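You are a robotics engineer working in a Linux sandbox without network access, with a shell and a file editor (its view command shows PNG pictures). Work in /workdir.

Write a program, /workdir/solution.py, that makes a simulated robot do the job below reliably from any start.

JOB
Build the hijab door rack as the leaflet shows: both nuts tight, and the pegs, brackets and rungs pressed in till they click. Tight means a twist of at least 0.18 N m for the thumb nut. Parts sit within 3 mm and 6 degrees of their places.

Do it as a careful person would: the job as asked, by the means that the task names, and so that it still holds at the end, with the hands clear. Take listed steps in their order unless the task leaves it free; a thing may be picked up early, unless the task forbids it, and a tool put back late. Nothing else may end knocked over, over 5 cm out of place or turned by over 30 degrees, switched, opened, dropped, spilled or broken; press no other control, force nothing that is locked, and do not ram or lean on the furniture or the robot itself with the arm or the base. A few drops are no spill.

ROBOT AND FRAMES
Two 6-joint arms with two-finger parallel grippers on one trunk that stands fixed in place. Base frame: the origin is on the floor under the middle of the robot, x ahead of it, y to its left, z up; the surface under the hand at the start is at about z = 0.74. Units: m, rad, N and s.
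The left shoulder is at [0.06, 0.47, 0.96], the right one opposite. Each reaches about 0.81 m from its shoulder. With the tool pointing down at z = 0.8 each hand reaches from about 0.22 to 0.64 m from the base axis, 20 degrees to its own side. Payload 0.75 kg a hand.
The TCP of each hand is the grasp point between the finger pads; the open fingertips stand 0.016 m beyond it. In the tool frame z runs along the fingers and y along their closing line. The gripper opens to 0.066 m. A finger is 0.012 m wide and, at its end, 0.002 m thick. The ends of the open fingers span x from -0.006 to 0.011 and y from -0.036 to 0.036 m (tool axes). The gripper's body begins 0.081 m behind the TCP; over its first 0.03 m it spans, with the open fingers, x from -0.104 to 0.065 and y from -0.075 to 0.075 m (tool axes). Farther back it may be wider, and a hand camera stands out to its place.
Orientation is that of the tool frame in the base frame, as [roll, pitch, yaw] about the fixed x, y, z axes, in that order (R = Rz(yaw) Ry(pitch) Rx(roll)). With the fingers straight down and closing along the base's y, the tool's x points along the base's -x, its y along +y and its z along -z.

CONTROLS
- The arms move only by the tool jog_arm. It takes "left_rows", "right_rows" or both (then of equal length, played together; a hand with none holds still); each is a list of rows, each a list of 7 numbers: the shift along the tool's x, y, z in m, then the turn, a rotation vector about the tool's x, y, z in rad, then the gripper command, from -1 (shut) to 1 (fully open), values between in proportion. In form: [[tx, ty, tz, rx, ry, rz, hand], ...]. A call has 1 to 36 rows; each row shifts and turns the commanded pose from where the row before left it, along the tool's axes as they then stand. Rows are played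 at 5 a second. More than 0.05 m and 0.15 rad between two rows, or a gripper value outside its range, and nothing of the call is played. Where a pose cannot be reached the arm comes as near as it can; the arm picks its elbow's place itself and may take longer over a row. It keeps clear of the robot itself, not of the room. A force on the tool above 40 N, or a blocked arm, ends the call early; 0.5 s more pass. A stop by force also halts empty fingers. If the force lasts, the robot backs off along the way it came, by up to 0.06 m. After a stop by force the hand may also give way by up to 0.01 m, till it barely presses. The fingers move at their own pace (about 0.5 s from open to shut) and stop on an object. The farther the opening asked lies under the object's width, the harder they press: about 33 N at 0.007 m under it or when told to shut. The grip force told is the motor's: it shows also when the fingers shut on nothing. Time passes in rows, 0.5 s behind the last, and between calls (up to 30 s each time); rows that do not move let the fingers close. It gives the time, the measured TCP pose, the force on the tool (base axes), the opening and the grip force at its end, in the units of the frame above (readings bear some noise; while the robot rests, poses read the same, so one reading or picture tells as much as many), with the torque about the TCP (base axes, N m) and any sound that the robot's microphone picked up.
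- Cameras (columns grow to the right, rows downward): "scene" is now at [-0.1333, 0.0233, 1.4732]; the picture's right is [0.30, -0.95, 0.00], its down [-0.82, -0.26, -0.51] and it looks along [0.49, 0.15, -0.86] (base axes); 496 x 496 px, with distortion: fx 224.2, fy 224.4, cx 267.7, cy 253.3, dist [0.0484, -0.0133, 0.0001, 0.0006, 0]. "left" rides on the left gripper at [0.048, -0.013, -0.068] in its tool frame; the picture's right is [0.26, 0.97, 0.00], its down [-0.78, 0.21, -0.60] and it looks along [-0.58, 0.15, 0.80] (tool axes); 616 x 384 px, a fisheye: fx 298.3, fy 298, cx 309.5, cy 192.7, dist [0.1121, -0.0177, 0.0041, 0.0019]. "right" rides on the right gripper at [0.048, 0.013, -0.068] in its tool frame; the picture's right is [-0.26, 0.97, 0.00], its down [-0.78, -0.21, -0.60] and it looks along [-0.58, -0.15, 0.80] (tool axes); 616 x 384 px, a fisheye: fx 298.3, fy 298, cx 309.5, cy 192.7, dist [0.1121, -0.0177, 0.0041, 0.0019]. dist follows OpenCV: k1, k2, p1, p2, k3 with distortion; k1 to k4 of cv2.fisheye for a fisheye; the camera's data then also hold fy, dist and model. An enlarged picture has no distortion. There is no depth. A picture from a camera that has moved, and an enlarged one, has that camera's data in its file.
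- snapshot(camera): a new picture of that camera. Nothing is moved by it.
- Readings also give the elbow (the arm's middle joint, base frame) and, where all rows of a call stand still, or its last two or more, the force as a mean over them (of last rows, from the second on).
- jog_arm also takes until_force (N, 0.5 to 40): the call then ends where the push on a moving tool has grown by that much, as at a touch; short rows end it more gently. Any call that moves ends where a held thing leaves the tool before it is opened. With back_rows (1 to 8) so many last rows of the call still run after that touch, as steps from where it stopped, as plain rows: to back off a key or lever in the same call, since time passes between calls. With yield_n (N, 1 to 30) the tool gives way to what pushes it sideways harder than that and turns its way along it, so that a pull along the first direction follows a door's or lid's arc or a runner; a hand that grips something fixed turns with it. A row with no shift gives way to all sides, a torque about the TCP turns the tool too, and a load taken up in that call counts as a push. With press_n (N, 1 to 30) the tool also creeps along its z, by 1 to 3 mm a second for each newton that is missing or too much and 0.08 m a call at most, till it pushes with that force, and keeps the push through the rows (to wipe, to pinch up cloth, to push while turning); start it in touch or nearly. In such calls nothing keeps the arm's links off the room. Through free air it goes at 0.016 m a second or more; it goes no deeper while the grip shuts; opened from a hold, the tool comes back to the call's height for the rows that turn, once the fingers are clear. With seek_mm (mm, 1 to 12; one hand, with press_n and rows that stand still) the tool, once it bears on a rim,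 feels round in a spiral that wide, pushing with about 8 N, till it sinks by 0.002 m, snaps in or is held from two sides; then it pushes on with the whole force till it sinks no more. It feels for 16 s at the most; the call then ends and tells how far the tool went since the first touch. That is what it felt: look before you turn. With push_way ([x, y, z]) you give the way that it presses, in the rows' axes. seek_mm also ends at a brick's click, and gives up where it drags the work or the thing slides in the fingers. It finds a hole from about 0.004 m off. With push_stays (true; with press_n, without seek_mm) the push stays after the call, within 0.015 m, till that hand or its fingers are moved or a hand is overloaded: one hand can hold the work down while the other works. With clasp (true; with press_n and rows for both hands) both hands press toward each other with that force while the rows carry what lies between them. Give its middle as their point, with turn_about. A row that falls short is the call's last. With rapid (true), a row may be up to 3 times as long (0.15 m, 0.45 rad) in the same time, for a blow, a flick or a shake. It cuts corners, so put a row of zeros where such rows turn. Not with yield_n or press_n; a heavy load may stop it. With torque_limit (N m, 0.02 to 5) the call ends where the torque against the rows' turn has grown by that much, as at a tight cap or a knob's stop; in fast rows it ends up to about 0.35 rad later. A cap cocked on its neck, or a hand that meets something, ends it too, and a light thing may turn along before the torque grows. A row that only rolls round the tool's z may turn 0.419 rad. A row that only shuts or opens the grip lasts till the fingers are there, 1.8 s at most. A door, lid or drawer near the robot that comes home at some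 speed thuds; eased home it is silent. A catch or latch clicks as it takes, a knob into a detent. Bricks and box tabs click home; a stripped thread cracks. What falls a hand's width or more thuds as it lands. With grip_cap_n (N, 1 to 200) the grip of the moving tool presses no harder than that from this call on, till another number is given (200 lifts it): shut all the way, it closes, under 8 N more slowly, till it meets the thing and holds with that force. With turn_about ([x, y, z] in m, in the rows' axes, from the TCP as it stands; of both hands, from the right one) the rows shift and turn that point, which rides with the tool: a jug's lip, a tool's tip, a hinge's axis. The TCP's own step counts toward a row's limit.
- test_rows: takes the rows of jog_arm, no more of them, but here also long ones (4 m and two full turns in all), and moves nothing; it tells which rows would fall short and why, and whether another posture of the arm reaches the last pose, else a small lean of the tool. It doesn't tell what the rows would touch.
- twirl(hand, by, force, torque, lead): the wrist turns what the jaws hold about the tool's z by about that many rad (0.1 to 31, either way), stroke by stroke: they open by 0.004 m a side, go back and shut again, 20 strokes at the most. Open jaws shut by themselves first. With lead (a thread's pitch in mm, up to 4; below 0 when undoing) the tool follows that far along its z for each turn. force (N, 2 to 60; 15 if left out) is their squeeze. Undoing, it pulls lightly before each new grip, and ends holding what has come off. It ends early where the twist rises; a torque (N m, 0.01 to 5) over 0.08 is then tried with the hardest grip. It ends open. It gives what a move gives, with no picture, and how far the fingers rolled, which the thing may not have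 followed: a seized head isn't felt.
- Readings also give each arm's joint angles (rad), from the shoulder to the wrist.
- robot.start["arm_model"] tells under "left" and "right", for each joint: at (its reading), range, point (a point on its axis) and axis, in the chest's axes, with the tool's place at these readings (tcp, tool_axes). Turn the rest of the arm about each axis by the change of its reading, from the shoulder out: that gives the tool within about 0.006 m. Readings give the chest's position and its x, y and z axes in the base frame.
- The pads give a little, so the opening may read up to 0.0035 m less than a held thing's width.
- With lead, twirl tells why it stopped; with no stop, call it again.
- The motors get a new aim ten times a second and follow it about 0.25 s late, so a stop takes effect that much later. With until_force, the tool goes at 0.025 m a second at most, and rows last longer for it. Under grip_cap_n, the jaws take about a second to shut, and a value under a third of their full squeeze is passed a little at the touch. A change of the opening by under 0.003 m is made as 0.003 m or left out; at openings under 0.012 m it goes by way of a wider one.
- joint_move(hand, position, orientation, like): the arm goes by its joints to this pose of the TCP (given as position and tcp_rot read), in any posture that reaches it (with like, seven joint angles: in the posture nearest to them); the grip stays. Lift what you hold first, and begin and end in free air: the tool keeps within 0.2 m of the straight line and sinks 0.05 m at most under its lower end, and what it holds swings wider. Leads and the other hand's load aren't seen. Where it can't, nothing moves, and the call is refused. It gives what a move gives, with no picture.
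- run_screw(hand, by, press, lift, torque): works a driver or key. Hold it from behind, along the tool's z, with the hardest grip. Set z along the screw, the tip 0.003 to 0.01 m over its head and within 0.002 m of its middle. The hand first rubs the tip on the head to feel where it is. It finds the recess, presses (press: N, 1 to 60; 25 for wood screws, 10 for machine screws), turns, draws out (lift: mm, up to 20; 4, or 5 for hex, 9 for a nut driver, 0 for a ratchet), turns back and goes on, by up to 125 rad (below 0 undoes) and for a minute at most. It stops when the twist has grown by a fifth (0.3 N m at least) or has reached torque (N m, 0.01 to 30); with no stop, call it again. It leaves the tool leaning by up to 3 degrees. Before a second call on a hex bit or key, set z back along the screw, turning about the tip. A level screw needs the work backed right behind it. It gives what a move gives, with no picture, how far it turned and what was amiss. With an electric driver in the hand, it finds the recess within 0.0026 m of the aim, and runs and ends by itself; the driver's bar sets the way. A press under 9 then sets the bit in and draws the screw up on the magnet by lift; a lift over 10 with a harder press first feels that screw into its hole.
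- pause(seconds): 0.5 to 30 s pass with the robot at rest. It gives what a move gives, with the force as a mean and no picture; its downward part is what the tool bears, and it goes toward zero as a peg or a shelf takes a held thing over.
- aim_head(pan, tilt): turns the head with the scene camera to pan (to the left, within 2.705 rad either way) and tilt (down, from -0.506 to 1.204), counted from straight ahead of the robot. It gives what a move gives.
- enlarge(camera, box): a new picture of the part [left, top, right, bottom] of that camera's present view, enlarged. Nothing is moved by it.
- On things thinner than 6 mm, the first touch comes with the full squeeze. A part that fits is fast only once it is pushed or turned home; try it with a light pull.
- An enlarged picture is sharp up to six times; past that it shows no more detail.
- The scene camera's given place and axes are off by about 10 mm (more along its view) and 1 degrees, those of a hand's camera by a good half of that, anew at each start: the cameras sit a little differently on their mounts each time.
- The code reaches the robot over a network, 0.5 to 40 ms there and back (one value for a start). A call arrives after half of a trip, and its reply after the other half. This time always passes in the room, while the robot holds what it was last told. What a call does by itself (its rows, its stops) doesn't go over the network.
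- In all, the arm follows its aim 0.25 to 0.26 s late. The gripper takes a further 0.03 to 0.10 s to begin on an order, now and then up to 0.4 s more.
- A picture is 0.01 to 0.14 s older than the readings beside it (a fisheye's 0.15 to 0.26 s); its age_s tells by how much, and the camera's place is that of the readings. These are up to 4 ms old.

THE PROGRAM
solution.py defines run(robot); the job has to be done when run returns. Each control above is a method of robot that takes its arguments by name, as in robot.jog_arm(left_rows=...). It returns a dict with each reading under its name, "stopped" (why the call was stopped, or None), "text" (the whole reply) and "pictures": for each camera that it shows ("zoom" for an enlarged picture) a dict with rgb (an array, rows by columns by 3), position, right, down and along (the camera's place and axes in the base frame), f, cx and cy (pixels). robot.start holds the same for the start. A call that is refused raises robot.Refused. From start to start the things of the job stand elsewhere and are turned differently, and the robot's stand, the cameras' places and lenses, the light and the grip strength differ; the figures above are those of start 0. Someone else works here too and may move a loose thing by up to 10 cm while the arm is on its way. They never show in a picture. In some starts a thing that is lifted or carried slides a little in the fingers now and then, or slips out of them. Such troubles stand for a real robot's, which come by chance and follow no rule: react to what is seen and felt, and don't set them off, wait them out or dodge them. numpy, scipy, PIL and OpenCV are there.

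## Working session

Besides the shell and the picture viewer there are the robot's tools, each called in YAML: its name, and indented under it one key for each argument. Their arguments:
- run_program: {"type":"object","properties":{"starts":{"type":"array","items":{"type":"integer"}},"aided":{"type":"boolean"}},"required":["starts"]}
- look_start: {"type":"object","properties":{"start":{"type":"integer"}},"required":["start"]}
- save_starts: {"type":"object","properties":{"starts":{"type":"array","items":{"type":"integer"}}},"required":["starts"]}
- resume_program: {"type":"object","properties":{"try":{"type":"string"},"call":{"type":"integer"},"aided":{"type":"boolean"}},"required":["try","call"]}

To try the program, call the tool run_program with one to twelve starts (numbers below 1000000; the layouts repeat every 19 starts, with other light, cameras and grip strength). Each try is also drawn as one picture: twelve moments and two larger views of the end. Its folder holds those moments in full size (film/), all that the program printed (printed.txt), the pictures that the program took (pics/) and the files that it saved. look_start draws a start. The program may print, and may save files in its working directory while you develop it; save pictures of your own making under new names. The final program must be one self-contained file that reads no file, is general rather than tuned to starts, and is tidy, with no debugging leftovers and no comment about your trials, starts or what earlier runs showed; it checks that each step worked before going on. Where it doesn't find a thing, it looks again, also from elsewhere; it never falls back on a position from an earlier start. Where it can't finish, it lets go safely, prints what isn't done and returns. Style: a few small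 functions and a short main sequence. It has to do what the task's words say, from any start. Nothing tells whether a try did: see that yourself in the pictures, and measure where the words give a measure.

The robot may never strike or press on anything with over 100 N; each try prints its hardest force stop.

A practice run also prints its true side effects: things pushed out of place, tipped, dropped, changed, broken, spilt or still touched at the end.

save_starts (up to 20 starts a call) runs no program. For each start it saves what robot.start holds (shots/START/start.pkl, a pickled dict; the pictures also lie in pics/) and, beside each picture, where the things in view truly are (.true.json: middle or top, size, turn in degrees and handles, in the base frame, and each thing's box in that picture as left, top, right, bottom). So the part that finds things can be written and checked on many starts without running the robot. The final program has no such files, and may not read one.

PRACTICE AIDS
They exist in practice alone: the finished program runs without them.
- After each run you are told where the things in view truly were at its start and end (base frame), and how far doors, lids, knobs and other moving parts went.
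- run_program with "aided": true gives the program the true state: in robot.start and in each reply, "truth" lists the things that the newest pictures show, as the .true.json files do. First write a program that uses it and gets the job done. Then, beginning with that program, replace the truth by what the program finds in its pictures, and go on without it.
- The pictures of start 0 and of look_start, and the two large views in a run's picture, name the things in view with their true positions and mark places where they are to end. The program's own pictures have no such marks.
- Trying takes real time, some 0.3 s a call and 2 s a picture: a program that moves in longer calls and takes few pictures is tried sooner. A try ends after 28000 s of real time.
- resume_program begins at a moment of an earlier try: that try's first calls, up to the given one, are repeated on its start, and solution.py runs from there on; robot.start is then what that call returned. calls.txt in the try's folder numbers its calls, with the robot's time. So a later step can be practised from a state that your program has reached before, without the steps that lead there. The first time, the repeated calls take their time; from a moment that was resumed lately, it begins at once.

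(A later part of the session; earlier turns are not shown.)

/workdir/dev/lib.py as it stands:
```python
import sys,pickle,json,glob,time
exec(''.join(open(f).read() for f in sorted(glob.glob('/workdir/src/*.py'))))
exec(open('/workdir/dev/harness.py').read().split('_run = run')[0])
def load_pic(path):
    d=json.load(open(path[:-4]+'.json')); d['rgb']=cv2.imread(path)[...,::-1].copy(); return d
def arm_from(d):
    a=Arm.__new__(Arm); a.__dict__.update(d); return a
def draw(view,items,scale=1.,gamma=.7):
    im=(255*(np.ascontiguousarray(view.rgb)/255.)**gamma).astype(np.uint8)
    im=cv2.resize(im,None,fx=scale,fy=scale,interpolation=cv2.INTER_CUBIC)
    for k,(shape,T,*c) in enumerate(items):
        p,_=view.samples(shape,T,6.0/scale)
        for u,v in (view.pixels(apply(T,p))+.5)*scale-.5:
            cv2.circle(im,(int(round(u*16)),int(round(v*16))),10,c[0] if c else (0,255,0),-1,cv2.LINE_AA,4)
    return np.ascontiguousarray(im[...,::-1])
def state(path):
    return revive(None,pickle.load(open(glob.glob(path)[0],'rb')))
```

```bash
cd /workdir && sed -n 420,710p src/f_job.py && cat dev/fall.py dev/dbgf.py
```

```text
def present(bench):
    """Hold the part beside its seat, where the camera sees both; gives the seat's pose."""
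    load, arm, dots = bench.load, bench.use(bench.load.arm), cKDTree(bench.dots())
    over = up(bench.frame @ load.seat @ inv(load.hold), load.kind.touch + 0.019)
    beside = over @ shift(y=0.025 * np.sign((bench.frame - over)[:3, 3] @ over[:3, 1]))
    ahead = pose(over[:3, 0] * [-0.015, -0.015, 0]) @ beside
    stands = np.array([ahead, beside, over])
    costs = arm.strain(stands) + (0, 2, 6) + [0 if is_safe(bench, T, dots) else 50 for T in stands]
    glide(bench, arm, stands[np.argmin(costs)])
    view = arm.look()
    load.see(view)
    return see_frame(bench, view) @ load.seat


def feel_in(load, place, aside):
    """Lower the part onto its seat and rub it about lightly, till it sinks; gives its height over the seat."""
    arm, kind = load.arm, load.kind
    arm.land(pose((*aside, kind.touch)) @ place @ inv(load.hold), load.lead, 0.9 * MM, 1.5 * MM)

    def height():
        return apply(inv(place) @ load.pose, kind.lead)[2] - kind.lead[2]
    circle, rubs = np.arange(12) * np.pi / 3, [4, 6.5]
    while height() > kind.loose + MM:
        before = height()
        arm.bear([(0, 0, -4)] * 2, load.lead)
        note('  feel', before / MM, apply(inv(place) @ load.pose, kind.lead) / MM - kind.lead / MM)  # DEV
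        if height() > before - 0.7 * MM:
            if not rubs:
                break
            force = rubs.pop(0)
            arm.bear([(2 * np.cos(a), 2 * np.sin(a), -force) for a in circle] + [(0, 0, -force)], load.lead)
    arm.bear([(0, 0, 0)], load.lead)
    return height()


def insert(bench):
    """Put the held part loosely into its seat, and let it go only once it is seen to be in."""
    load, arm, kind = bench.load, bench.load.arm, bench.load.kind
    for tries in range(10):
        aside = 0.3 * MM * max(tries - 2, 0) ** 0.5 * np.array([np.cos(2.4 * tries), np.sin(2.4 * tries)])
        height = feel_in(load, present(bench), aside)
        note('TRY', kind.name, tries, height / MM)  # DEV
        if height < kind.touch - 1.2 * MM:
            view = arm.look()
            load.see(view)
            lead = apply(inv(see_frame(bench, view) @ load.seat) @ load.pose, kind.lead) - kind.lead
            note('  in?', lead / MM)  # DEV
            if lead[2] < kind.touch - 2 * MM and np.linalg.norm(lead[:2]) < 4.5 * MM:
                bench.fitted.append(Part(kind, load.seat))
                return let_go(bench)
        arm.line(up(arm.goal, kind.touch - height + 0.012), pace=0.008)
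    raise Trouble(f'the {kind.name} does not go in')


def inspect(bench):
    """Look at the part that was put in last; gives its seat's pose and its own."""
    (kind, seat), view = bench.fitted[-1], bench.arm.look()
    blinds = list(view.blinds)
    place = see_frame(bench, view) @ seat
    view.blinds = blinds + [(solid.at(T), MM) for other, T in bench.built()[:-1] for solid in other.shape.solids]
    T, match = locate(view, kind.close, up(place, kind.loose / 2), place, (1, 1, 3, 2, 2, 10 if kind is NUT else 2))
    note('lies', kind.name, match, mm(inv(place) @ T))  # DEV
    show('lies', view, [(kind.shape, T)])  # DEV
    if match < 0.45:
        bench.fitted.pop()
        raise Trouble(f'the {kind.name} is not on its seat')
    return place, T


def stand_over(bench, grips):
    """Bring an open hand over the part that was put in last, ready for one of these grips; gives that grip."""
    kind, place = bench.built()[-1]
    stops, dots = [up(place, kind.loose) @ kind.turns], bench.dots(place)
    choice = must(bench.arm and choose(bench.arm, grips, stops, dots, 5) or choose(bench.left, grips, stops, dots), kind.name)
    arm = bench.use(choice.arm)
    arm.opening = 0.042
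    glide(bench, arm, up(choice.poses[0] @ choice.grip, 0.032))
    return inv(up(place, kind.loose)) @ choice.poses[0] @ choice.grip


# ---------------------------------------------------------------- making a part fast

STROKE = 2.6
TIGHT = 0.28
WRENCH = holds([(0, 0, 4.5)], (15,), (0,), 16, 0)[0]


def check_plate(bench):
    stand_over(bench, PLATE.grips)
    place, T = inspect(bench)
    if apart(PLATE.dots, place, T) > 4 * MM:
        bench.loose.append(Part(bench.fitted.pop().kind, T))
        raise Trouble('the plate does not lie flat')


def press_home(bench):
    """Press the part in with the shut fingertips till it clicks; one that stays stuck on top is to be taken anew."""
    kind = bench.fitted[-1].kind
    for presses in range(6):
        thumb, arm = stand_over(bench, kind.thumbs), bench.arm
        place, T = inspect(bench)
        clicked, proud = bench.clicks() > bench.heard, (T - place)[2, 3] > 3 * MM
        if clicked and not proud:
            return
        if proud and not clicked and presses > 1 and kind is not PEG:
            bench.loose.append(Part(bench.fitted.pop().kind, T))
            break
        arm.opening = 0
        arm.land(pose(apply(T @ thumb, TIP) - apply(place @ thumb, TIP)) @ place @ thumb, TIP, 1.2 * MM, MM)
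        arm.press(0.012)
        arm.line(up(arm.goal, 0.03), pace=0.015)
    raise Trouble(f'the {kind.name} does not click in')


def hold_frame(bench):
    """Bear on the frame's side with the right fingertips, so that it does not turn with the nut."""
    grips = [(grip, 0.0) for grip in holds([(150, -76, BAR + 2)], (165, 180), (35, 40), 15.8)]
    choice = must(choose(bench.right, grips, [bench.frame[None]], bench.dots()), 'frame')
    arm = bench.use(bench.right)
    arm.opening = 0
    glide(bench, arm, up(bench.frame @ choice.grip, 0.035))
    T = see_frame(bench, arm.look()) @ choice.grip
    arm.land(T, TIP, 2 * MM, MM)
    for _ in range(2):
        arm.bear([(0, 0, -9)] * 2, TIP)
    note('holding', apply(inv(T) @ arm.tool, TIP) / MM - TIP / MM, arm.reply['contact_force'])  # DEV
    if np.linalg.norm(apply(inv(T) @ arm.tool, TIP) - TIP) > 7 * MM:
        raise Trouble('the right hand does not bear on the frame')
    bench.arm = None


def turn_nut(arm, height, idle):
    """One stroke with the gripped nut, slower as it nears its seat.

    Tells whether it has come tight: the twist has risen far enough, or so far that the nut forces the jaws apart.
    """
    free = min((height - 0.8 * MM) / MM * 2 * np.pi, arm.plan[5] + STROKE)
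    if free > 0.3:
        arm.wind(free)
        idle.append(arm.reply['ft_torque'][2])
    twists, narrowest = [0, 0], arm.gap
    while np.mean(twists[-2:]) < TIGHT and np.mean(twists[-3:]) < TIGHT - 0.03:
        if arm.gap > narrowest + 0.8 * MM and max(twists) > TIGHT - 0.06:
            break
        if arm.gap < 23.5 * MM or arm.plan[5] < 0.05 - STROKE:
            return False
        arm.wind((4 if max(twists[-5:]) > 0.1 else 12) * DEG)
        twists.append(arm.reply['ft_torque'][2] - np.median(idle))
        narrowest = min(narrowest, arm.gap)
    note('twists', np.array(twists), np.array(idle))  # DEV
    return True


def grip_nut(bench):
    """Roll the open hand back and take the nut by two flats, clear of the plate; gives its height over its seat."""
    arm, axis = bench.arm, TIP * [0, 0, 1]
    arm.wind(arm.plan[5] - STROKE)
    place, T = inspect(bench)
    grips = shift(*T[:2, 3], place[2, 3]) @ spin(heading(T)) @ ROUND @ WRENCH
    grip = max(grips, key=lambda S: S[:3, 0] @ arm.goal[:3, 0])

    def is_level():
        return abs(apply(arm.tool, axis)[2] - apply(grip, axis)[2]) < 3 * MM
    for _ in range(4):
        if not is_level():
            arm.land(grip, axis, 1.5 * MM)
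        arm.centre(grip, axis)
        if is_level() and np.linalg.norm(arm.miss(axis)[:2]) < 2 * MM:
            break
    arm.grip(0)
    note('stroke', (T - place)[2, 3] / MM, arm.gap / MM, arm.miss(axis) / MM, _, (apply(arm.tool, axis)[2] - place[2, 3]) / MM)  # DEV
    if abs(arm.gap - 0.026) > 4 * MM:
        raise Trouble('the nut is not in the fingers')
    return (T - place)[2, 3]


def screw_down(bench):
    """Run the nut down stroke by stroke and tighten it, while the other hand holds the frame."""
    hold_frame(bench)
    stand_over(bench, [(WRENCH, 0.042)])
    arm, idle = bench.arm, [0.07]
    for _ in range(14):
        tight = turn_nut(arm, grip_nut(bench), idle)
        arm.grip(0.042)
        if tight:
            break
    arm.line(up(arm.goal, 0.035))
    place, T = inspect(bench)
    bench.use(None)
    bench.right.bear([(0, 0, 0)], TIP)
    bench.use(bench.right).line(up(bench.right.goal, 0.04))
    if not tight or (T - place)[2, 3] > 1.5 * MM:
        raise Trouble('the nut does not run down')


# ---------------------------------------------------------------- the job

FASTEN = {PLATE: check_plate, NUT: screw_down, PEG: press_home, BRACKET: press_home, RUNG: press_home}


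def get_ready(bench):
    """Find where the hands' cameras sit, and take both arms out of the head's view."""
    for arm in (bench.left, bench.right):
        arm.find_mount()
        arm.travel(PARK[arm.hand])


def draw_frame(bench):
    bench.homes = frame_homes(bench)
    move_frame(bench, bench.homes[0])


def install(bench, number):
    """Carry out this step of the leaflet, from whatever an earlier try at it has left."""
    kind, seat = STEPS[number]
    if not bench.load:
        move_frame(bench, bench.homes[kind not in (PLATE, NUT)])
    if len(bench.fitted) <= number:
        if not bench.load:
            fetch(bench, kind, seat)
        bench.heard = bench.clicks()
        insert(bench)
    FASTEN[kind](bench)
    note('DONE', number, kind.name, max(bench.left.reply['time_s'], bench.right.reply['time_s']))  # DEV
    save(bench, number)  # DEV


def withdraw(bench):
    """Open the hands that hold no part, lift both and take them out of the way."""
    for arm in sorted((bench.left, bench.right), key=lambda arm: arm is not bench.arm):
        arm.call('pause', seconds=0.5)
        if bench.load and not bench.load.is_held():
            bench.load = None
        if not (bench.load and bench.load.arm is arm) and arm.gap > 2 * MM:
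            arm.grip(min(arm.gap + SLACK, OPEN))
        arm.rise(np.clip(TABLE + 0.12 - arm.tool[2, 3], 0.005, 0.07))
        arm.travel(PARK[arm.hand])
    bench.arm = None


def put_back(bench):
    if bench.load:
        put_down(bench, bench.load.origin)


def persist(bench, step, *details):
    """Take a step. After trouble, look where the frame is and try again; now and then with a new grasp."""
    for tries in range(8):
        try:
            if tries:
                withdraw(bench)
                survey(bench)
            if bench.load and (bench.load.seat is None or tries % 3 == 2):
                put_back(bench)
            return step(bench, *details)
        except (Trouble, bench.robot.Refused) as trouble:
            note('TROUBLE', trouble, where(trouble))  # DEV
            reason = trouble
    raise Trouble(reason)


def give_up(bench, trouble, done):
    for step in (withdraw, put_back, withdraw):
        with suppress(Trouble, bench.robot.Refused):
            step(bench)
    print(f'Stopped because {trouble}. Not done:', ', '.join(kind.name for kind, _ in STEPS[done:]))


def run(robot):
    bench, number = Bench(robot), 0
    try:
        persist(bench, get_ready)
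        persist(bench, take_stock)
        persist(bench, calibrate, bench.left)
        persist(bench, draw_frame)
        persist(bench, calibrate, bench.right)
        save(bench, -1)  # DEV
        for number in range(len(STEPS)):
            persist(bench, install, number)
        persist(bench, Bench.use, None)
    except Trouble as trouble:
        give_up(bench, trouble, number)
"""python3 dev/fall.py kind n seed : planning for fallen parts, with perfect perception"""
src=open('/workdir/dev/mock.py').read().split("for s in map(int")[0]
exec(src)
import collections,copy
kind={'peg':PEG,'bracket':BRACKET,'plate':PLATE,'rung':RUNG,'nut':NUT}[sys.argv[1]]; N=int(sys.argv[2]); rng=np.random.default_rng(int(sys.argv[3]))
runs=[d for d in sorted(glob.glob('/workdir/runs/046_start*')+glob.glob('/workdir/runs/042_start*')) if glob.glob(d+'/k*_state18.pkl')]
def hits(T,B):
    p=apply(T,kind.dots)
    if any(s.depth(p).min()<-1e-4 for s in FRAME.at(B.frame).solids): return True
    for k,S in B.built()+B.loose:
        if np.linalg.norm(k.middle(S)-kind.middle(T))<k.hull.radius+kind.hull.radius and any(s.at(S).depth(p).min()<0 for s in k.shape.solids): return True
    return len(B.clutter) and cKDTree(B.clutter).query(p)[0].min()<0.003
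def examine(bench,kind,spot,ways): bench.loose.append(Part(kind,kind.centred(kind.on_table[0 if ways[0][2,2]>.5 or len(ways) else 1],spot)))
res=collections.Counter()
for it in range(N):
    d=rng.choice(runs); n=rng.choice([i for i,(k,_) in enumerate(STEPS) if k is kind])
    B=state(f'{d}/k*_state{n}.pkl'); B.robot=Rb()
    for a in (B.left,B.right): a.was=0; a.hover=0; a.opening=OPEN; a.travel(PARK[a.hand])
    B.arm=None
    B.frame=B.homes[kind not in (PLATE,NUT)]
    ch,_=plan_fetch(B,kind,B.frame@STEPS[n][1]@kind.turns); B.loose=others(B.loose,ch.poses[0])
    a,b=ch.poses[0][:3,3],(B.frame@STEPS[n][1])[:3,3]
    for _ in range(500):
        u=np.clip(rng.uniform(-.2,1.4),0,1); spot=a+(b-a)*u+rng.normal(size=3)*(.05 if kind is PEG else .025)
        r=rng.integers(len(kind.on_table)); T=kind.centred(spin(rng.uniform(0,7) if kind is not RUNG else heading(ch.poses[int(u>.5)])+rng.normal()*.3)@kind.on_table[r],spot)
        if not hits(T,B) and apply(T,kind.dots)[:,0].min()>B.edge: break
    else: continue
    rolled=False
    if rng.random()<(.7 if kind is PEG else .3):
        w=unit(np.cross(T[:3,2],(0,0,1))) if kind is PEG else unit(np.r_[rng.normal(size=2),0])
        for k in range(120 if kind is PEG else 20):
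            S=pose(w*MM)@T
            if hits(S,B): rolled=True; break
            if apply(S,kind.dots)[:,0].min()<B.edge or kind.middle(S)[0]>.68 or kind.middle(S)[1]>.62: break
            T=S
    B.loose=[p for p in B.loose if p.kind is not kind]+[Part(kind,T)] if len(sys.argv)>4 else B.loose+[Part(kind,T)]
    _NOTES.clear(); t0=time.time()
    try:
        if len(sys.argv)>4: install(B,n)
        else:
            for m in range(n,18):
                if STEPS[m][0] is kind: install(B,m)
        end='ok'
    except Trouble as e: end=str(e)+' '+'/'.join(f.name for f in _tb.extract_tb(e.__traceback__)[2:])
    res[end]+=1
    L=inv(B.homes[kind not in (PLATE,NUT)])@T
    if end!='ok' or time.time()-t0>25: print(d[-2:],n,'rest',r,'touch' if rolled else '',kind.middle(T)[:2].round(3),'in frame',(kind.middle(L)[:2]/MM).round(),'z',L[:2,2].round(1),'x',L[:2,0].round(1),end[:50],sum('STAGE' in l for l in _NOTES),f'{time.time()-t0:.0f}s',flush=True)
print(dict(res))
exec(open('/workdir/dev/lib.py').read())
def case(s,n,xy,z,kind=PEG,r=0):
    B=state(glob.glob(f'/workdir/runs/04[26]_start{s}')[0]+f'/k*_state{n}.pkl'); B.frame=B.homes[1]
    rest=kind.on_table[r]; zw=B.frame[:2,:2]@z
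    T=kind.centred(spin(np.arctan2(zw[1],zw[0])-np.arctan2(rest[1,2],rest[0,2]))@rest,B.frame[:3,3]+B.frame[:3,:2]@xy*MM)
    B.loose=[p for p in B.loose if p.kind is not kind]+[Part(kind,T)]
    seats=B.frame@STEPS[n][1]@kind.turns; yard=apply(B.frame,YARD)
    goals=seats if kind is PEG else spots(B,kind,kind.on_table[0],yard)
    pick=[(k,round(c.strain,1)) for k,g in enumerate(kind.grips) for c in [choose(B.left,[g],[T@kind.turns],B.dots(T),200)] if c]
    bound=min(B.left.strain(T@kind.turns@g).min() for g,_ in kind.grips)
    t0=time.time(); sp=spots(B,kind,rest,apply(B.frame,YARD[4::3])); 
    st=[c and round(c.strain) for c in [choose(B.left,kind.grips,[S@kind.turns,goals],B.dots()) for S in sp]] if kind is PEG else None
    print(s,n,xy,'bound',round(bound,1),'pick',pick,'\n    ready',len(sp),st and st[:24],round(time.time()-t0))
case(79,8,[-147,205],[-.1,1]); case(83,7,[-183,24],[-.6,.8]); case(70,5,[121,39],[.2,1]); case(77,6,[17,170],[.9,.4]); case(72,6,[-123,36],[.3,-.9]); case(91,4,[-61,70],[-1,.2]);case(63,6,[-65,187],[.9,.4])
```

```bash
cd /workdir && cat src/c_arm.py src/d_find.py; cat dev/mockall.sh; ls dev
```

```text
# ---------------------------------------------------------------- an arm

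JOINTS = [0, 1, 3, 4, 5, 6]
SAG = np.array([[0, 0.25, -0.57, 0, 0, 0], [0, 2.7, 0, 1.8, 1.8, 0]]) * DEG
MARGIN = np.array([0.08, 0.005, 0.08, 0.08, 0.08, 0.08])
STIFFNESS = np.array([100, 280, 280, 25, 110, 10])
PLAY = np.array([[0.24, 0.2, 0.5, 0.17, 0.19, 0.38], [0, -1.05, 0, 0, 0, 0]]) * DEG


def difference(A, B):
    """The shift and the turn from pose A to pose B, in the base's axes."""
    return np.r_[B[:3, 3] - A[:3, 3], cv2.Rodrigues(B[:3, :3] @ A[:3, :3].T)[0].ravel()]


class Trouble(Exception):
    """A step went wrong, and may be tried again."""


class Blocked(Trouble):
    """The hand came down on something unforeseen."""


class Arm:
    """One arm. Poses are true ones: the readings' errors are learnt from pictures and taken out."""

    def __init__(self, robot, hand):
        self.robot, self.hand = robot, hand
        model, chest = robot.start['arm_model'][hand], np.array(robot.start['chest position'])
        self.rest, self.limits = np.array(model['at'])[JOINTS], np.array(model['range'])[JOINTS].T
        self.points, self.axes = np.array(model['point'])[JOINTS] + chest, unit(np.array(model['axis'])[JOINTS])
        self.screws = np.zeros((6, 4, 4))
        self.screws[:, :3, :3] = np.cross(np.eye(3), self.axes[:, None])
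        self.screws[:, :3, 3] = np.cross(self.points, self.axes)
        self.tip = pose(model['tcp'] + chest, Rotation.from_matrix(np.array(model['tool_axes']).T).as_matrix())
        self.errors, self.base, self.offsets, self.sights = np.zeros(12), np.eye(4), np.zeros(6), []
        self.opening, self.way, self.hover, self.snaps = OPEN, np.zeros(6), 0.0, 0
        self.read(robot.start)
        self.mount = inv(self.tool) @ View(robot.start['pictures'][hand]).told

    def chain(self, q):
        """The tool's pose as it reads at these joint angles, and its Jacobian."""
        T, points, axes = np.eye(4), [], []
        for screw, point, axis, angle in zip(self.screws, self.points, self.axes, q - self.rest):
            points.append(T[:3, :3] @ point + T[:3, 3])
            axes.append(T[:3, :3] @ axis)
            T = T + T @ screw @ (np.sin(angle) * np.eye(4) + (1 - np.cos(angle)) * screw)
        T = T @ self.tip
        return T, np.r_[np.cross(axes, T[:3, 3] - points).T, np.transpose(axes)]

    def unchain(self, goal, q):
        """Joint angles near q at which the tool reads as goal, or None."""
        for _ in range(40):
            T, J = self.chain(q)
            miss = difference(T, goal)
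            if np.abs(miss).max() < 1e-6:
                return q
            step = np.linalg.solve(J.T @ J + 1e-5 * np.eye(6), J.T @ miss)
            q = q + step * min(1, 0.5 / np.abs(step).max())
            q[2] = max(q[2], 0.1)

    def solve(self, T, near=None):
        """The joint readings that bring the tool to the true pose T, or None."""
        q = self.unchain(inv(self.base) @ T, self.rest if near is None else near + self.offsets)
        if q is not None:
            q = wrap(q - self.offsets)
            if ((q > self.limits[0] + MARGIN) & (q < self.limits[1] - MARGIN)).all():
                return q

    def strain(self, poses):
        """How awkward each of these tool poses is: far out, close in, near the trunk, leaning or turned away."""
        wrists = poses[:, :3, 3] - 0.2 * poses[:, :3, 2] - apply(self.base, self.points[1])
        out, far = np.linalg.norm(wrists[:, :2], axis=1), np.linalg.norm(wrists, axis=1)
        x, z = (poses[:, k, :3] @ HAND.T + poses[:, k, 3:] for k in (0, 2))
        room = (x + np.maximum(z - 0.85, 0)).min(1)
        lean = np.arccos(np.clip(-poses[:, 2, 2], -1, 1))
        away = wrap(np.arctan2(-poses[:, 1, 0], -poses[:, 0, 0]) - np.arctan2(wrists[:, 1], wrists[:, 0]))
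        terms = np.array([(far - 0.555) / 0.02, (0.28 - out) / 0.06, (0.19 - room) / 0.012,
                          lean / 0.4, abs(poses[:, 2, 1]) / 0.25, abs(away) / 1.5])
        return np.where(far > 0.596, np.inf, (np.maximum(terms, 0) ** 2).sum(0))

    def reaches(self, T):
        postures = [self.solve(up(T, height)) for height in (-0.005, 0.05)]
        return all(q is not None and q[4] > 0.3 for q in postures)

    def nearer(self, T):
        """T, drawn as far toward the shoulder as it takes to reach it."""
        poses = (pose((self.points[1] - T[:3, 3]) * (part, part, 0)) @ T for part in np.arange(0, 0.5, 0.02))
        return next((S for S in poses if self.strain(S[None])[0] < 12 and self.reaches(S)), T)

    def read(self, reply):
        self.reply = {key.replace(self.hand + '_', ''): value for key, value in reply.items()}
        told = pose(self.reply['position'], Rotation.from_euler('xyz', self.reply['tcp_rot']).as_matrix())
        rough = np.array(self.reply['joint angles'])[JOINTS]
        fine = self.unchain(told, rough)
        self.q = fine if fine is not None and np.abs(fine - rough).max() < 0.02 else rough
        self.gap = self.reply['finger_gap']

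    def place(self, q):
        return self.base @ self.chain(q + self.offsets)[0]

    @property
    def tool(self):
        return self.place(self.q)

    @property
    def goal(self):
        return self.place(self.plan)

    def call(self, control, **options):
        self.read(getattr(self.robot, control)(**options))
        self.snaps += 'snap' in self.reply['text'].partition('heard')[2]

    def jog(self, steps):
        rows = [[*map(float, step), 2 * self.opening / OPEN - 1] for step in steps]
        self.call('jog_arm', **{self.hand + '_rows': rows})

    def aim(self, q):
        """The joint angles to ask for, so that the joints come to rest at q for all their sag and friction."""
        self.way = np.clip(0.8 * self.way + (q + self.bias - self.asked) / (0.3 * DEG), -1, 1)
        self.plan, self.asked, lever = q, q + self.bias, self.chain(q)[1][2]
        return self.asked + SAG[0] + SAG[1] * lever + (PLAY[0] + PLAY[1] * lever) * self.way

    def posture(self, T, near=None):
        q = self.solve(T, near)
        if q is None:
            raise Trouble(f'the {self.hand} arm cannot reach there')
        return q

    def travel(self, T):
        """Go through free air to T, by the joints."""
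        self.asked, self.bias = self.q, np.zeros(6)
        self.lead = self.aim(self.posture(T))
        goal = self.chain(self.lead)[0]
        self.call('joint_move', hand=self.hand, position=goal[:3, 3].tolist(),
                  orientation=Rotation.from_matrix(goal[:3, :3]).as_euler('xyz').tolist(),
                  like=np.insert(self.lead, 2, 0).tolist())
        self.go_on()

    def go_on(self):
        if self.reply['stopped']:
            raise Trouble(self.reply['stopped'])

    def follow(self, leads):
        """Play the way through these postures; if the arm falls short, reckon on from where it is."""
        poses, short = [self.chain(self.lead)[0]], False
        for q in leads:
            count = int(np.linalg.norm(difference(poses[-1], self.chain(q)[0]) / np.repeat([0.045, 0.135], 3))) + 1
            poses += [self.chain(between)[0] for between in np.linspace(self.lead, q, count + 1)[1:]]
            self.lead = q
        steps = [twist(inv(a) @ b) for a, b in zip(poses, poses[1:])]
        for k in range(0, len(steps), 36):
            self.jog(steps[k:k + 36])
            self.go_on()
            short = short or 'out of reach' in self.reply['text']
        if short:
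            self.travel(self.tool)

    def route(self, first, T, pace):
        """The postures on the straight way from the posture first to T, turning as the joints allow."""
        last, start = self.posture(T), self.place(first)[:3, 3]
        count = int(max(np.linalg.norm(T[:3, 3] - start) / pace, np.linalg.norm(last - first) / 0.09)) + 1
        for part in np.arange(1, count + 1) / count:
            q = first + (last - first) * part
            yield self.posture(pose(start + (T[:3, 3] - start) * part, self.place(q)[:3, :3]), q)

    def line(self, *goals, pace=0.025):
        """Go straight from goal to goal."""
        routes, leads = [[self.plan]], []
        for T in goals:
            routes.append(list(self.route(routes[-1][-1], T, pace)))
        for T, route in zip(goals, routes[1:]):
            if np.linalg.norm((T - self.goal)[:3, 3]) > 0.05:
                self.bias = np.zeros(6)
            leads += [self.aim(q) for q in route]
        self.follow(leads)

    def rise(self, height):
        """Go straight up from wherever a touch has left the tool, and take up the reckoning again."""
        count = int(height / 0.015) + 1
        self.jog([[*self.tool[2, :3] * height / count, 0, 0, 0]] * count)
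        self.travel(self.tool)

    def bear(self, forces, point):
        """Push with about these forces in turn at this point of the tool, as far down as it now is."""
        T, J = self.chain(self.q + self.offsets)
        lever = T[:3, :3] @ point
        q = self.posture(up(self.goal, -self.miss(point)[2] - self.hover), self.plan)
        self.asked = q + self.bias
        rest = self.aim(q)
        self.follow([rest + J.T @ np.r_[force, np.cross(lever, force)] / STIFFNESS for force in forces])

    def press(self, travel):
        """Bear down on what the shut fingertips touch, harder and harder, till it snaps in."""
        floor, before = apply(self.tool, TIP)[2] - travel, self.snaps
        for force in range(8, 45, 5):
            self.bear([(0, 0, -force)] * 2, TIP)
            note('  press', force, self.reply['contact_force'], self.miss(TIP) / MM, apply(self.tool, TIP)[2] / MM)  # DEV
            astray = np.linalg.norm(self.miss(TIP)[:2]) > 4 * MM or apply(self.tool, TIP)[2] < floor
            if self.snaps > before or astray or np.linalg.norm(self.reply['contact_force']) > 34:
                break
        self.bear([(0, 0, 0)], TIP)

    def miss(self, point):
        return apply(self.goal, point) - apply(self.tool, point)

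    def steer(self, point, drop=0.0):
        """Take out most of how far this point of the tool is off sideways, while going down by drop."""
        T, J = self.chain(self.q + self.offsets)
        ease = np.array([0.1, drop > 0, drop > 0, 2, 2, 0])
        sway = (J[:3] + np.cross(J[3:].T, T[:3, :3] @ point).T) * ease
        fix = self.miss(point) * [0.7, 0.7, 0]
        fix /= max(1, np.linalg.norm(fix) / (2 * MM))
        self.bias = self.bias + ease * (sway.T @ np.linalg.solve(sway @ sway.T + 0.004 * np.eye(3), fix))
        self.line(up(self.goal, -drop))
        if self.reply['contact_force'][2] > 20:
            raise Blocked('the hand has met something')

    def land(self, T, point, tolerance, beyond=0.0):
        """Come down to T in small steps, with this point of the tool true sideways.

        The joints stick and jump when they turn round, so a poor approach is begun again from above.
        """
        for tries in range(4):
            self.bias = np.zeros(6)
            self.line(up(T, 0.026), up(T, 0.014))
            for _ in range(9):
                gap, aside = apply(self.tool, point)[2] - apply(T, point)[2], np.linalg.norm(self.miss(point)[:2])
                if gap < 4 * MM:
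                    break
                self.steer(point, 3 * MM)
            note('  land', gap / MM, self.miss(point) / MM)  # DEV
            if aside < tolerance * (1 + tries / 5):
                break
        self.hover = np.clip(-self.miss(point)[2], 0, 2 * MM)
        self.line(up(self.goal, -gap - beyond))

    def centre(self, T, point):
        """Go to T near by, but keep the height, and stay there with this point of the tool true sideways."""
        self.line(up(T, (self.goal - T)[2, 3]))
        self.relax()
        for _ in range(5):
            if np.linalg.norm(self.miss(point)[:2]) > MM:
                self.steer(point)

    def relax(self):
        """Take off the extra that the last move needed against friction, lest the joints creep on."""
        self.way = np.zeros(6)
        self.follow([self.aim(self.plan)])

    def wind(self, angle):
        """Roll the hand about its own axis; above zero tightens."""
        count = int(abs(angle) / 0.41) + 1
        self.plan, self.asked, self.lead = (q - np.eye(6)[5] * angle for q in (self.plan, self.asked, self.lead))
        self.jog([np.eye(6)[5] * angle / count] * count + [np.zeros(6)] * 2)
        self.go_on()

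    def grip(self, opening):
        self.opening = opening
        self.jog([np.zeros(6)] * 2)
        self.go_on()

    def look(self):
        self.call('pause', seconds=0.5)
        view = View(self.robot.snapshot(camera=self.hand)['pictures'][self.hand], self.tool @ self.mount)
        view.blinds = [(solid.at(self.tool), MM) for solid in finger_shape(self.gap).solids]
        return view

    def find_mount(self):
        """Learn where the camera truly sits on the hand, from the fingers' edges in its picture."""
        view = View(self.robot.snapshot(camera=self.hand)['pictures'][self.hand], self.mount)
        T, match = locate(view, finger_shape(self.gap), np.eye(4), np.eye(4), (7, 6, 8, 0.6, 0.6, 0.6), 40000, 30)
        if match < 0.62:
            raise Trouble(f'the {self.hand} fingers are not to be made out')
        self.mount = inv(T) @ self.mount

    def mounted(self, errors):
        return pose(self.points[0] + errors[:3], errors[3:6]) @ pose(-self.points[0])

    def learn(self, camera):
        """Refit the joints' offsets, knowing where the camera now truly is."""
        self.sights.append((self.q, camera @ inv(self.mount)))
        scatter_ = np.repeat([MM, 0.3 * DEG], 3)
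        spread = np.r_[0.015, 0.015, 0.003, [0.008] * 3, [0.06] * 6]

        def misses(x):
            base = self.mounted(x)
            return np.r_[np.ravel([difference(base @ self.chain(q + x[6:])[0], T) / scatter_
                                   for q, T in self.sights]), x / spread]
        x = least_squares(misses, self.errors, loss='soft_l1').x
        self.errors, self.base, self.offsets = x, self.mounted(x), x[6:]
        note('learn', x[:3] / MM, x[3:] / DEG, 'res', misses(x)[:-12].reshape(-1, 6).std(0))  # DEV


# ---------------------------------------------------------------- finding things with the head's camera

TILES = [(0.21, 0.23), (0.52, 0.18), (-0.13, 0.22)]
NEAR, FAR, WALL = 0.22, 0.76, 0.66
FLAT = np.array([0.005, 0.005, 1e-4, 1e-3, 1e-3, 0.15])


def moved(T, offsets):
    poses = np.tile(T, (len(offsets), 1, 1))
    poses[:, :3, 3] += offsets
    return poses


def level(T):
    return shift(*T[:2, 3], TABLE) @ spin(heading(T))


def zoom(robot, scene, y, half):
    uv = scene.pixels(grid((NEAR, FAR), (y - half, y + half), TABLE))
    middle, size = (uv.max(0) + uv.min(0)) / 2, np.ptp(uv, axis=0).max() / 2
    return View(robot.enlarge(camera='scene', box=np.r_[middle - size, middle + size].tolist())['pictures']['zoom'])


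def find_frame(views, spread):
    """The frame's pose; spread tells how far the pictures' own pose may be off in height and tilt."""
    spots = grid(np.arange(0.3, 0.62, 0.012), np.arange(0.05, 0.38, 0.012), TABLE)
    spots = spots[np.argsort(np.linalg.norm(spots - spots.mean(0), axis=1))]
    guesses = np.array([moved(spin(angle * DEG), spots) for angle in range(0, 360, 4)])
    scores = np.concatenate([views[0].rate(FRAME, poses, 9) for poses in guesses])
    guesses = guesses.reshape(-1, 4, 4)[np.argsort(-scores)[:16]]
    spread = [0.03, 0.03, *spread, 0.1]
    T = max((fit(views[:1], FRAME, T, spread, (12, 6, 3, 1.5)) for T in guesses), key=MATCH)[0]
    T, match, _ = fit(views, FRAME, T, spread, (3, 1.5, 0.8))
    note('frame found', match, mm(T))  # DEV
    if match < 0.55:
        raise Trouble('the frame is not to be seen')
    return T


def add_tints(views):
    """Give each picture the hue of its pixels, counted from that of the table top."""
    for view in views:
        view.tints = -np.diff(np.log(view.image + 4), axis=2)
    uv = views[0].pixels(grid(np.arange(0.3, 0.65, 0.005), np.arange(0.05, 0.4, 0.005), TABLE))
    u, v = uv[views[0].inside(uv)].astype(int).T
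    wood = np.median(views[0].tints[v, u], 0)
    for view in views:
        view.tints = view.tints - wood


def like(view, tint):
    width = 0.07 + 0.25 * np.linalg.norm(tint)
    return np.exp(-0.5 * (np.linalg.norm(view.tints - tint, axis=2) / width) ** 4)[None]


def wooden(view):
    return np.linalg.norm(view.tints - (0.03, 0.08), axis=2) < 0.16


def guess_parts(view, kind, rests, y, half):
    """The poses in one picture at which both colour and edges suggest such a part, with their scores."""
    colour, found = like(view, kind.tint), []
    steps = np.arange(-0.04, 0.04, 3.3 * MM if kind.hull.radius < 0.1 else 5 * MM)
    offsets = grid(steps, steps)
    offsets = offsets[np.argsort(np.linalg.norm(offsets, axis=1))]
    for cell in grid(np.arange(NEAR + 0.04, FAR, 0.08), np.arange(y - half + 0.04, y + half, 0.08)):
        for rest in rests:
            poses = moved(kind.centred(rest, cell), offsets)
            shares = view.lookup(colour, poses, kind.core)
            if shares.max() > 0.5:
                poses, shares = poses[shares > 0.5], shares[shares > 0.5]
                scores = view.rate(kind.shape, poses, 3, 48) * np.sqrt(shares)
                found += [(scores[i], poses[i], view) for i in np.argsort(-scores)[:5]]
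    return found


def judge(view, kind, T):
    """Fit a guess, and score it by its edges, its colour and the wood round it."""
    foot = shift(*kind.middle(T))
    S, match, _ = fit([view], kind.shape.at(inv(foot) @ T), foot, FLAT, (3, 1.5, 0.8), 2.0)
    T = S @ inv(foot) @ T
    mask = np.zeros(view.rgb.shape[:2], np.uint8)
    cv2.fillConvexPoly(mask, cv2.convexHull(view.pixels(apply(T, kind.dots)).round().astype(np.int32)), 1)
    round_it = cv2.dilate(mask, np.ones((13, 13))) > cv2.dilate(mask, np.ones((5, 5)))
    wood = max((wooden(view) & round_it).sum() / (round_it.sum() + 1), 0.3)
    colour = view.lookup(like(view, kind.tint), T[None], kind.core)[0]
    return np.sqrt(match * view.rate(kind.shape, T[None], 1)[0] * colour * wood), T


def find_parts(views, kind, rests, count, taken):
    """Up to count parts of this kind that lie in one of these ways, and not where there are solids already."""
    rests = kind.headings(rests, int(np.clip(4 * MM / kind.hull.radius / DEG, 3, 15)))
    guesses = [guess for view, tile in zip(views, TILES) for guess in guess_parts(view, kind, rests, *tile)]
    tried, fits, parts = np.zeros((0, 3)), [], []
    for _, T, view in sorted(guesses, key=lambda guess: -guess[0]):
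        crowd = (np.linalg.norm(tried - kind.middle(T), axis=1) < 12 * MM).sum()
        if len(fits) < 20 * count + 50 and crowd < 4 and is_free(kind, T, taken):
            tried = np.r_[tried, [kind.middle(T)]]
            fits.append(judge(view, kind, T))
    for score, T in sorted(fits, key=lambda found: -found[0]):
        if score > 0.25 and is_free(kind, T, taken + [kind.hull.at(S) for S in parts]):
            parts.append(T)
            if len(parts) < count + 2:  # DEV
                note('  part', kind.name, score, kind.middle(T) / MM, T[2, 2], heading(T) / DEG)  # DEV
    return parts[:count]


def is_free(kind, T, solids):
    core = apply(T, kind.core)
    return all(solid.depth(core).min() > 0 for solid in solids)


def find_edge(view):
    """How far ahead the table's top begins."""
    light = view.image.sum(2)
    top = (wooden(view) & (light > 0.72 * np.median(light[wooden(view)]))).astype(float)[None]
    xs = np.arange(0.18, 0.34, 0.002)
    shares = view.lookup(top, moved(np.eye(4), grid(xs, [0])), grid([0], np.arange(0.08, 0.36, 0.01), TABLE))
    return xs[np.argmax(shares > 0.6)]


def find_clutter(views, known):
    """Points in the bulky things that are neither table nor known, taken to be as tall as they may be."""
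    points = []
    for view, (y, half) in zip(views, TILES):
        strange = (np.linalg.norm(view.tints, axis=2) > 0.13).astype(np.uint8)
        bulky = cv2.morphologyEx(cv2.medianBlur(strange, 9), cv2.MORPH_OPEN, disc(33))
        column = grid(np.arange(NEAR + 0.08, FAR, 0.008), np.arange(y - half - 0.1, y + half, 0.008), TABLE)
        column = column[cKDTree(known[:, :2]).query(column[:, :2])[0] > 0.035]
        for _ in range(7):
            column = column[view.lookup(bulky[None], moved(np.eye(4), column), np.zeros((1, 3))) > 0]
            points.append(column)
            column = column + (0, 0, 0.01)
    points = np.concatenate(points)
    wall = points[(points[:, 1] > WALL) & (points[:, 2] == TABLE)]
    return np.concatenate([points] + [wall + (0, 0, z) for z in np.arange(0.08, 0.25, 0.02)])
#!/bin/bash
cd /workdir; (python3 dev/mock.py 0 1 2 3 4 5 6 7 8 > /tmp/m1.txt 2>&1 & python3 dev/mock.py 9 10 11 12 13 14 15 16 17 18 > /tmp/m2.txt 2>&1; wait); cat /tmp/m1.txt /tmp/m2.txt | cut -c1-200 | awk '{printf "%s:%s ", $1, $0 ~ / ok / ? "ok" : $0}'; echo
base0.py
c1.py
c2.py
c3.py
c4.py
cmdq.py
core.py
d1.py
d2.py
dbg92.py
dbgf.py
e1.py
e10.py
e11.py
e12.py
e13.py
e14.py
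e2.py
e3.py
e4.py
e40.py
e41.py
e42.py
e43.py
e5.py
e6.py
e7.py
e8.py
e9.py
ecommon.py
ed.py
f1.py
f2.py
f3.py
f4.py
fall.py
g1.pkl
g1.py
g2.py
g3.pkl
g3.py
g4.pkl
g4.py
g5.pkl
g5.py
g6.pkl
g6.py
g7.py
geo.py
handles.py
harness.py
k1.py
k2.py
k3.py
lib.py
logw.py
mkstate.py
mock.py
mock2.py
mockall.sh
mont.py
plot.py
press.py
r1.py
resume.py
state.py
sum.sh
t1.py
t_mount.py
tw.py
tw2.py
util.py
```

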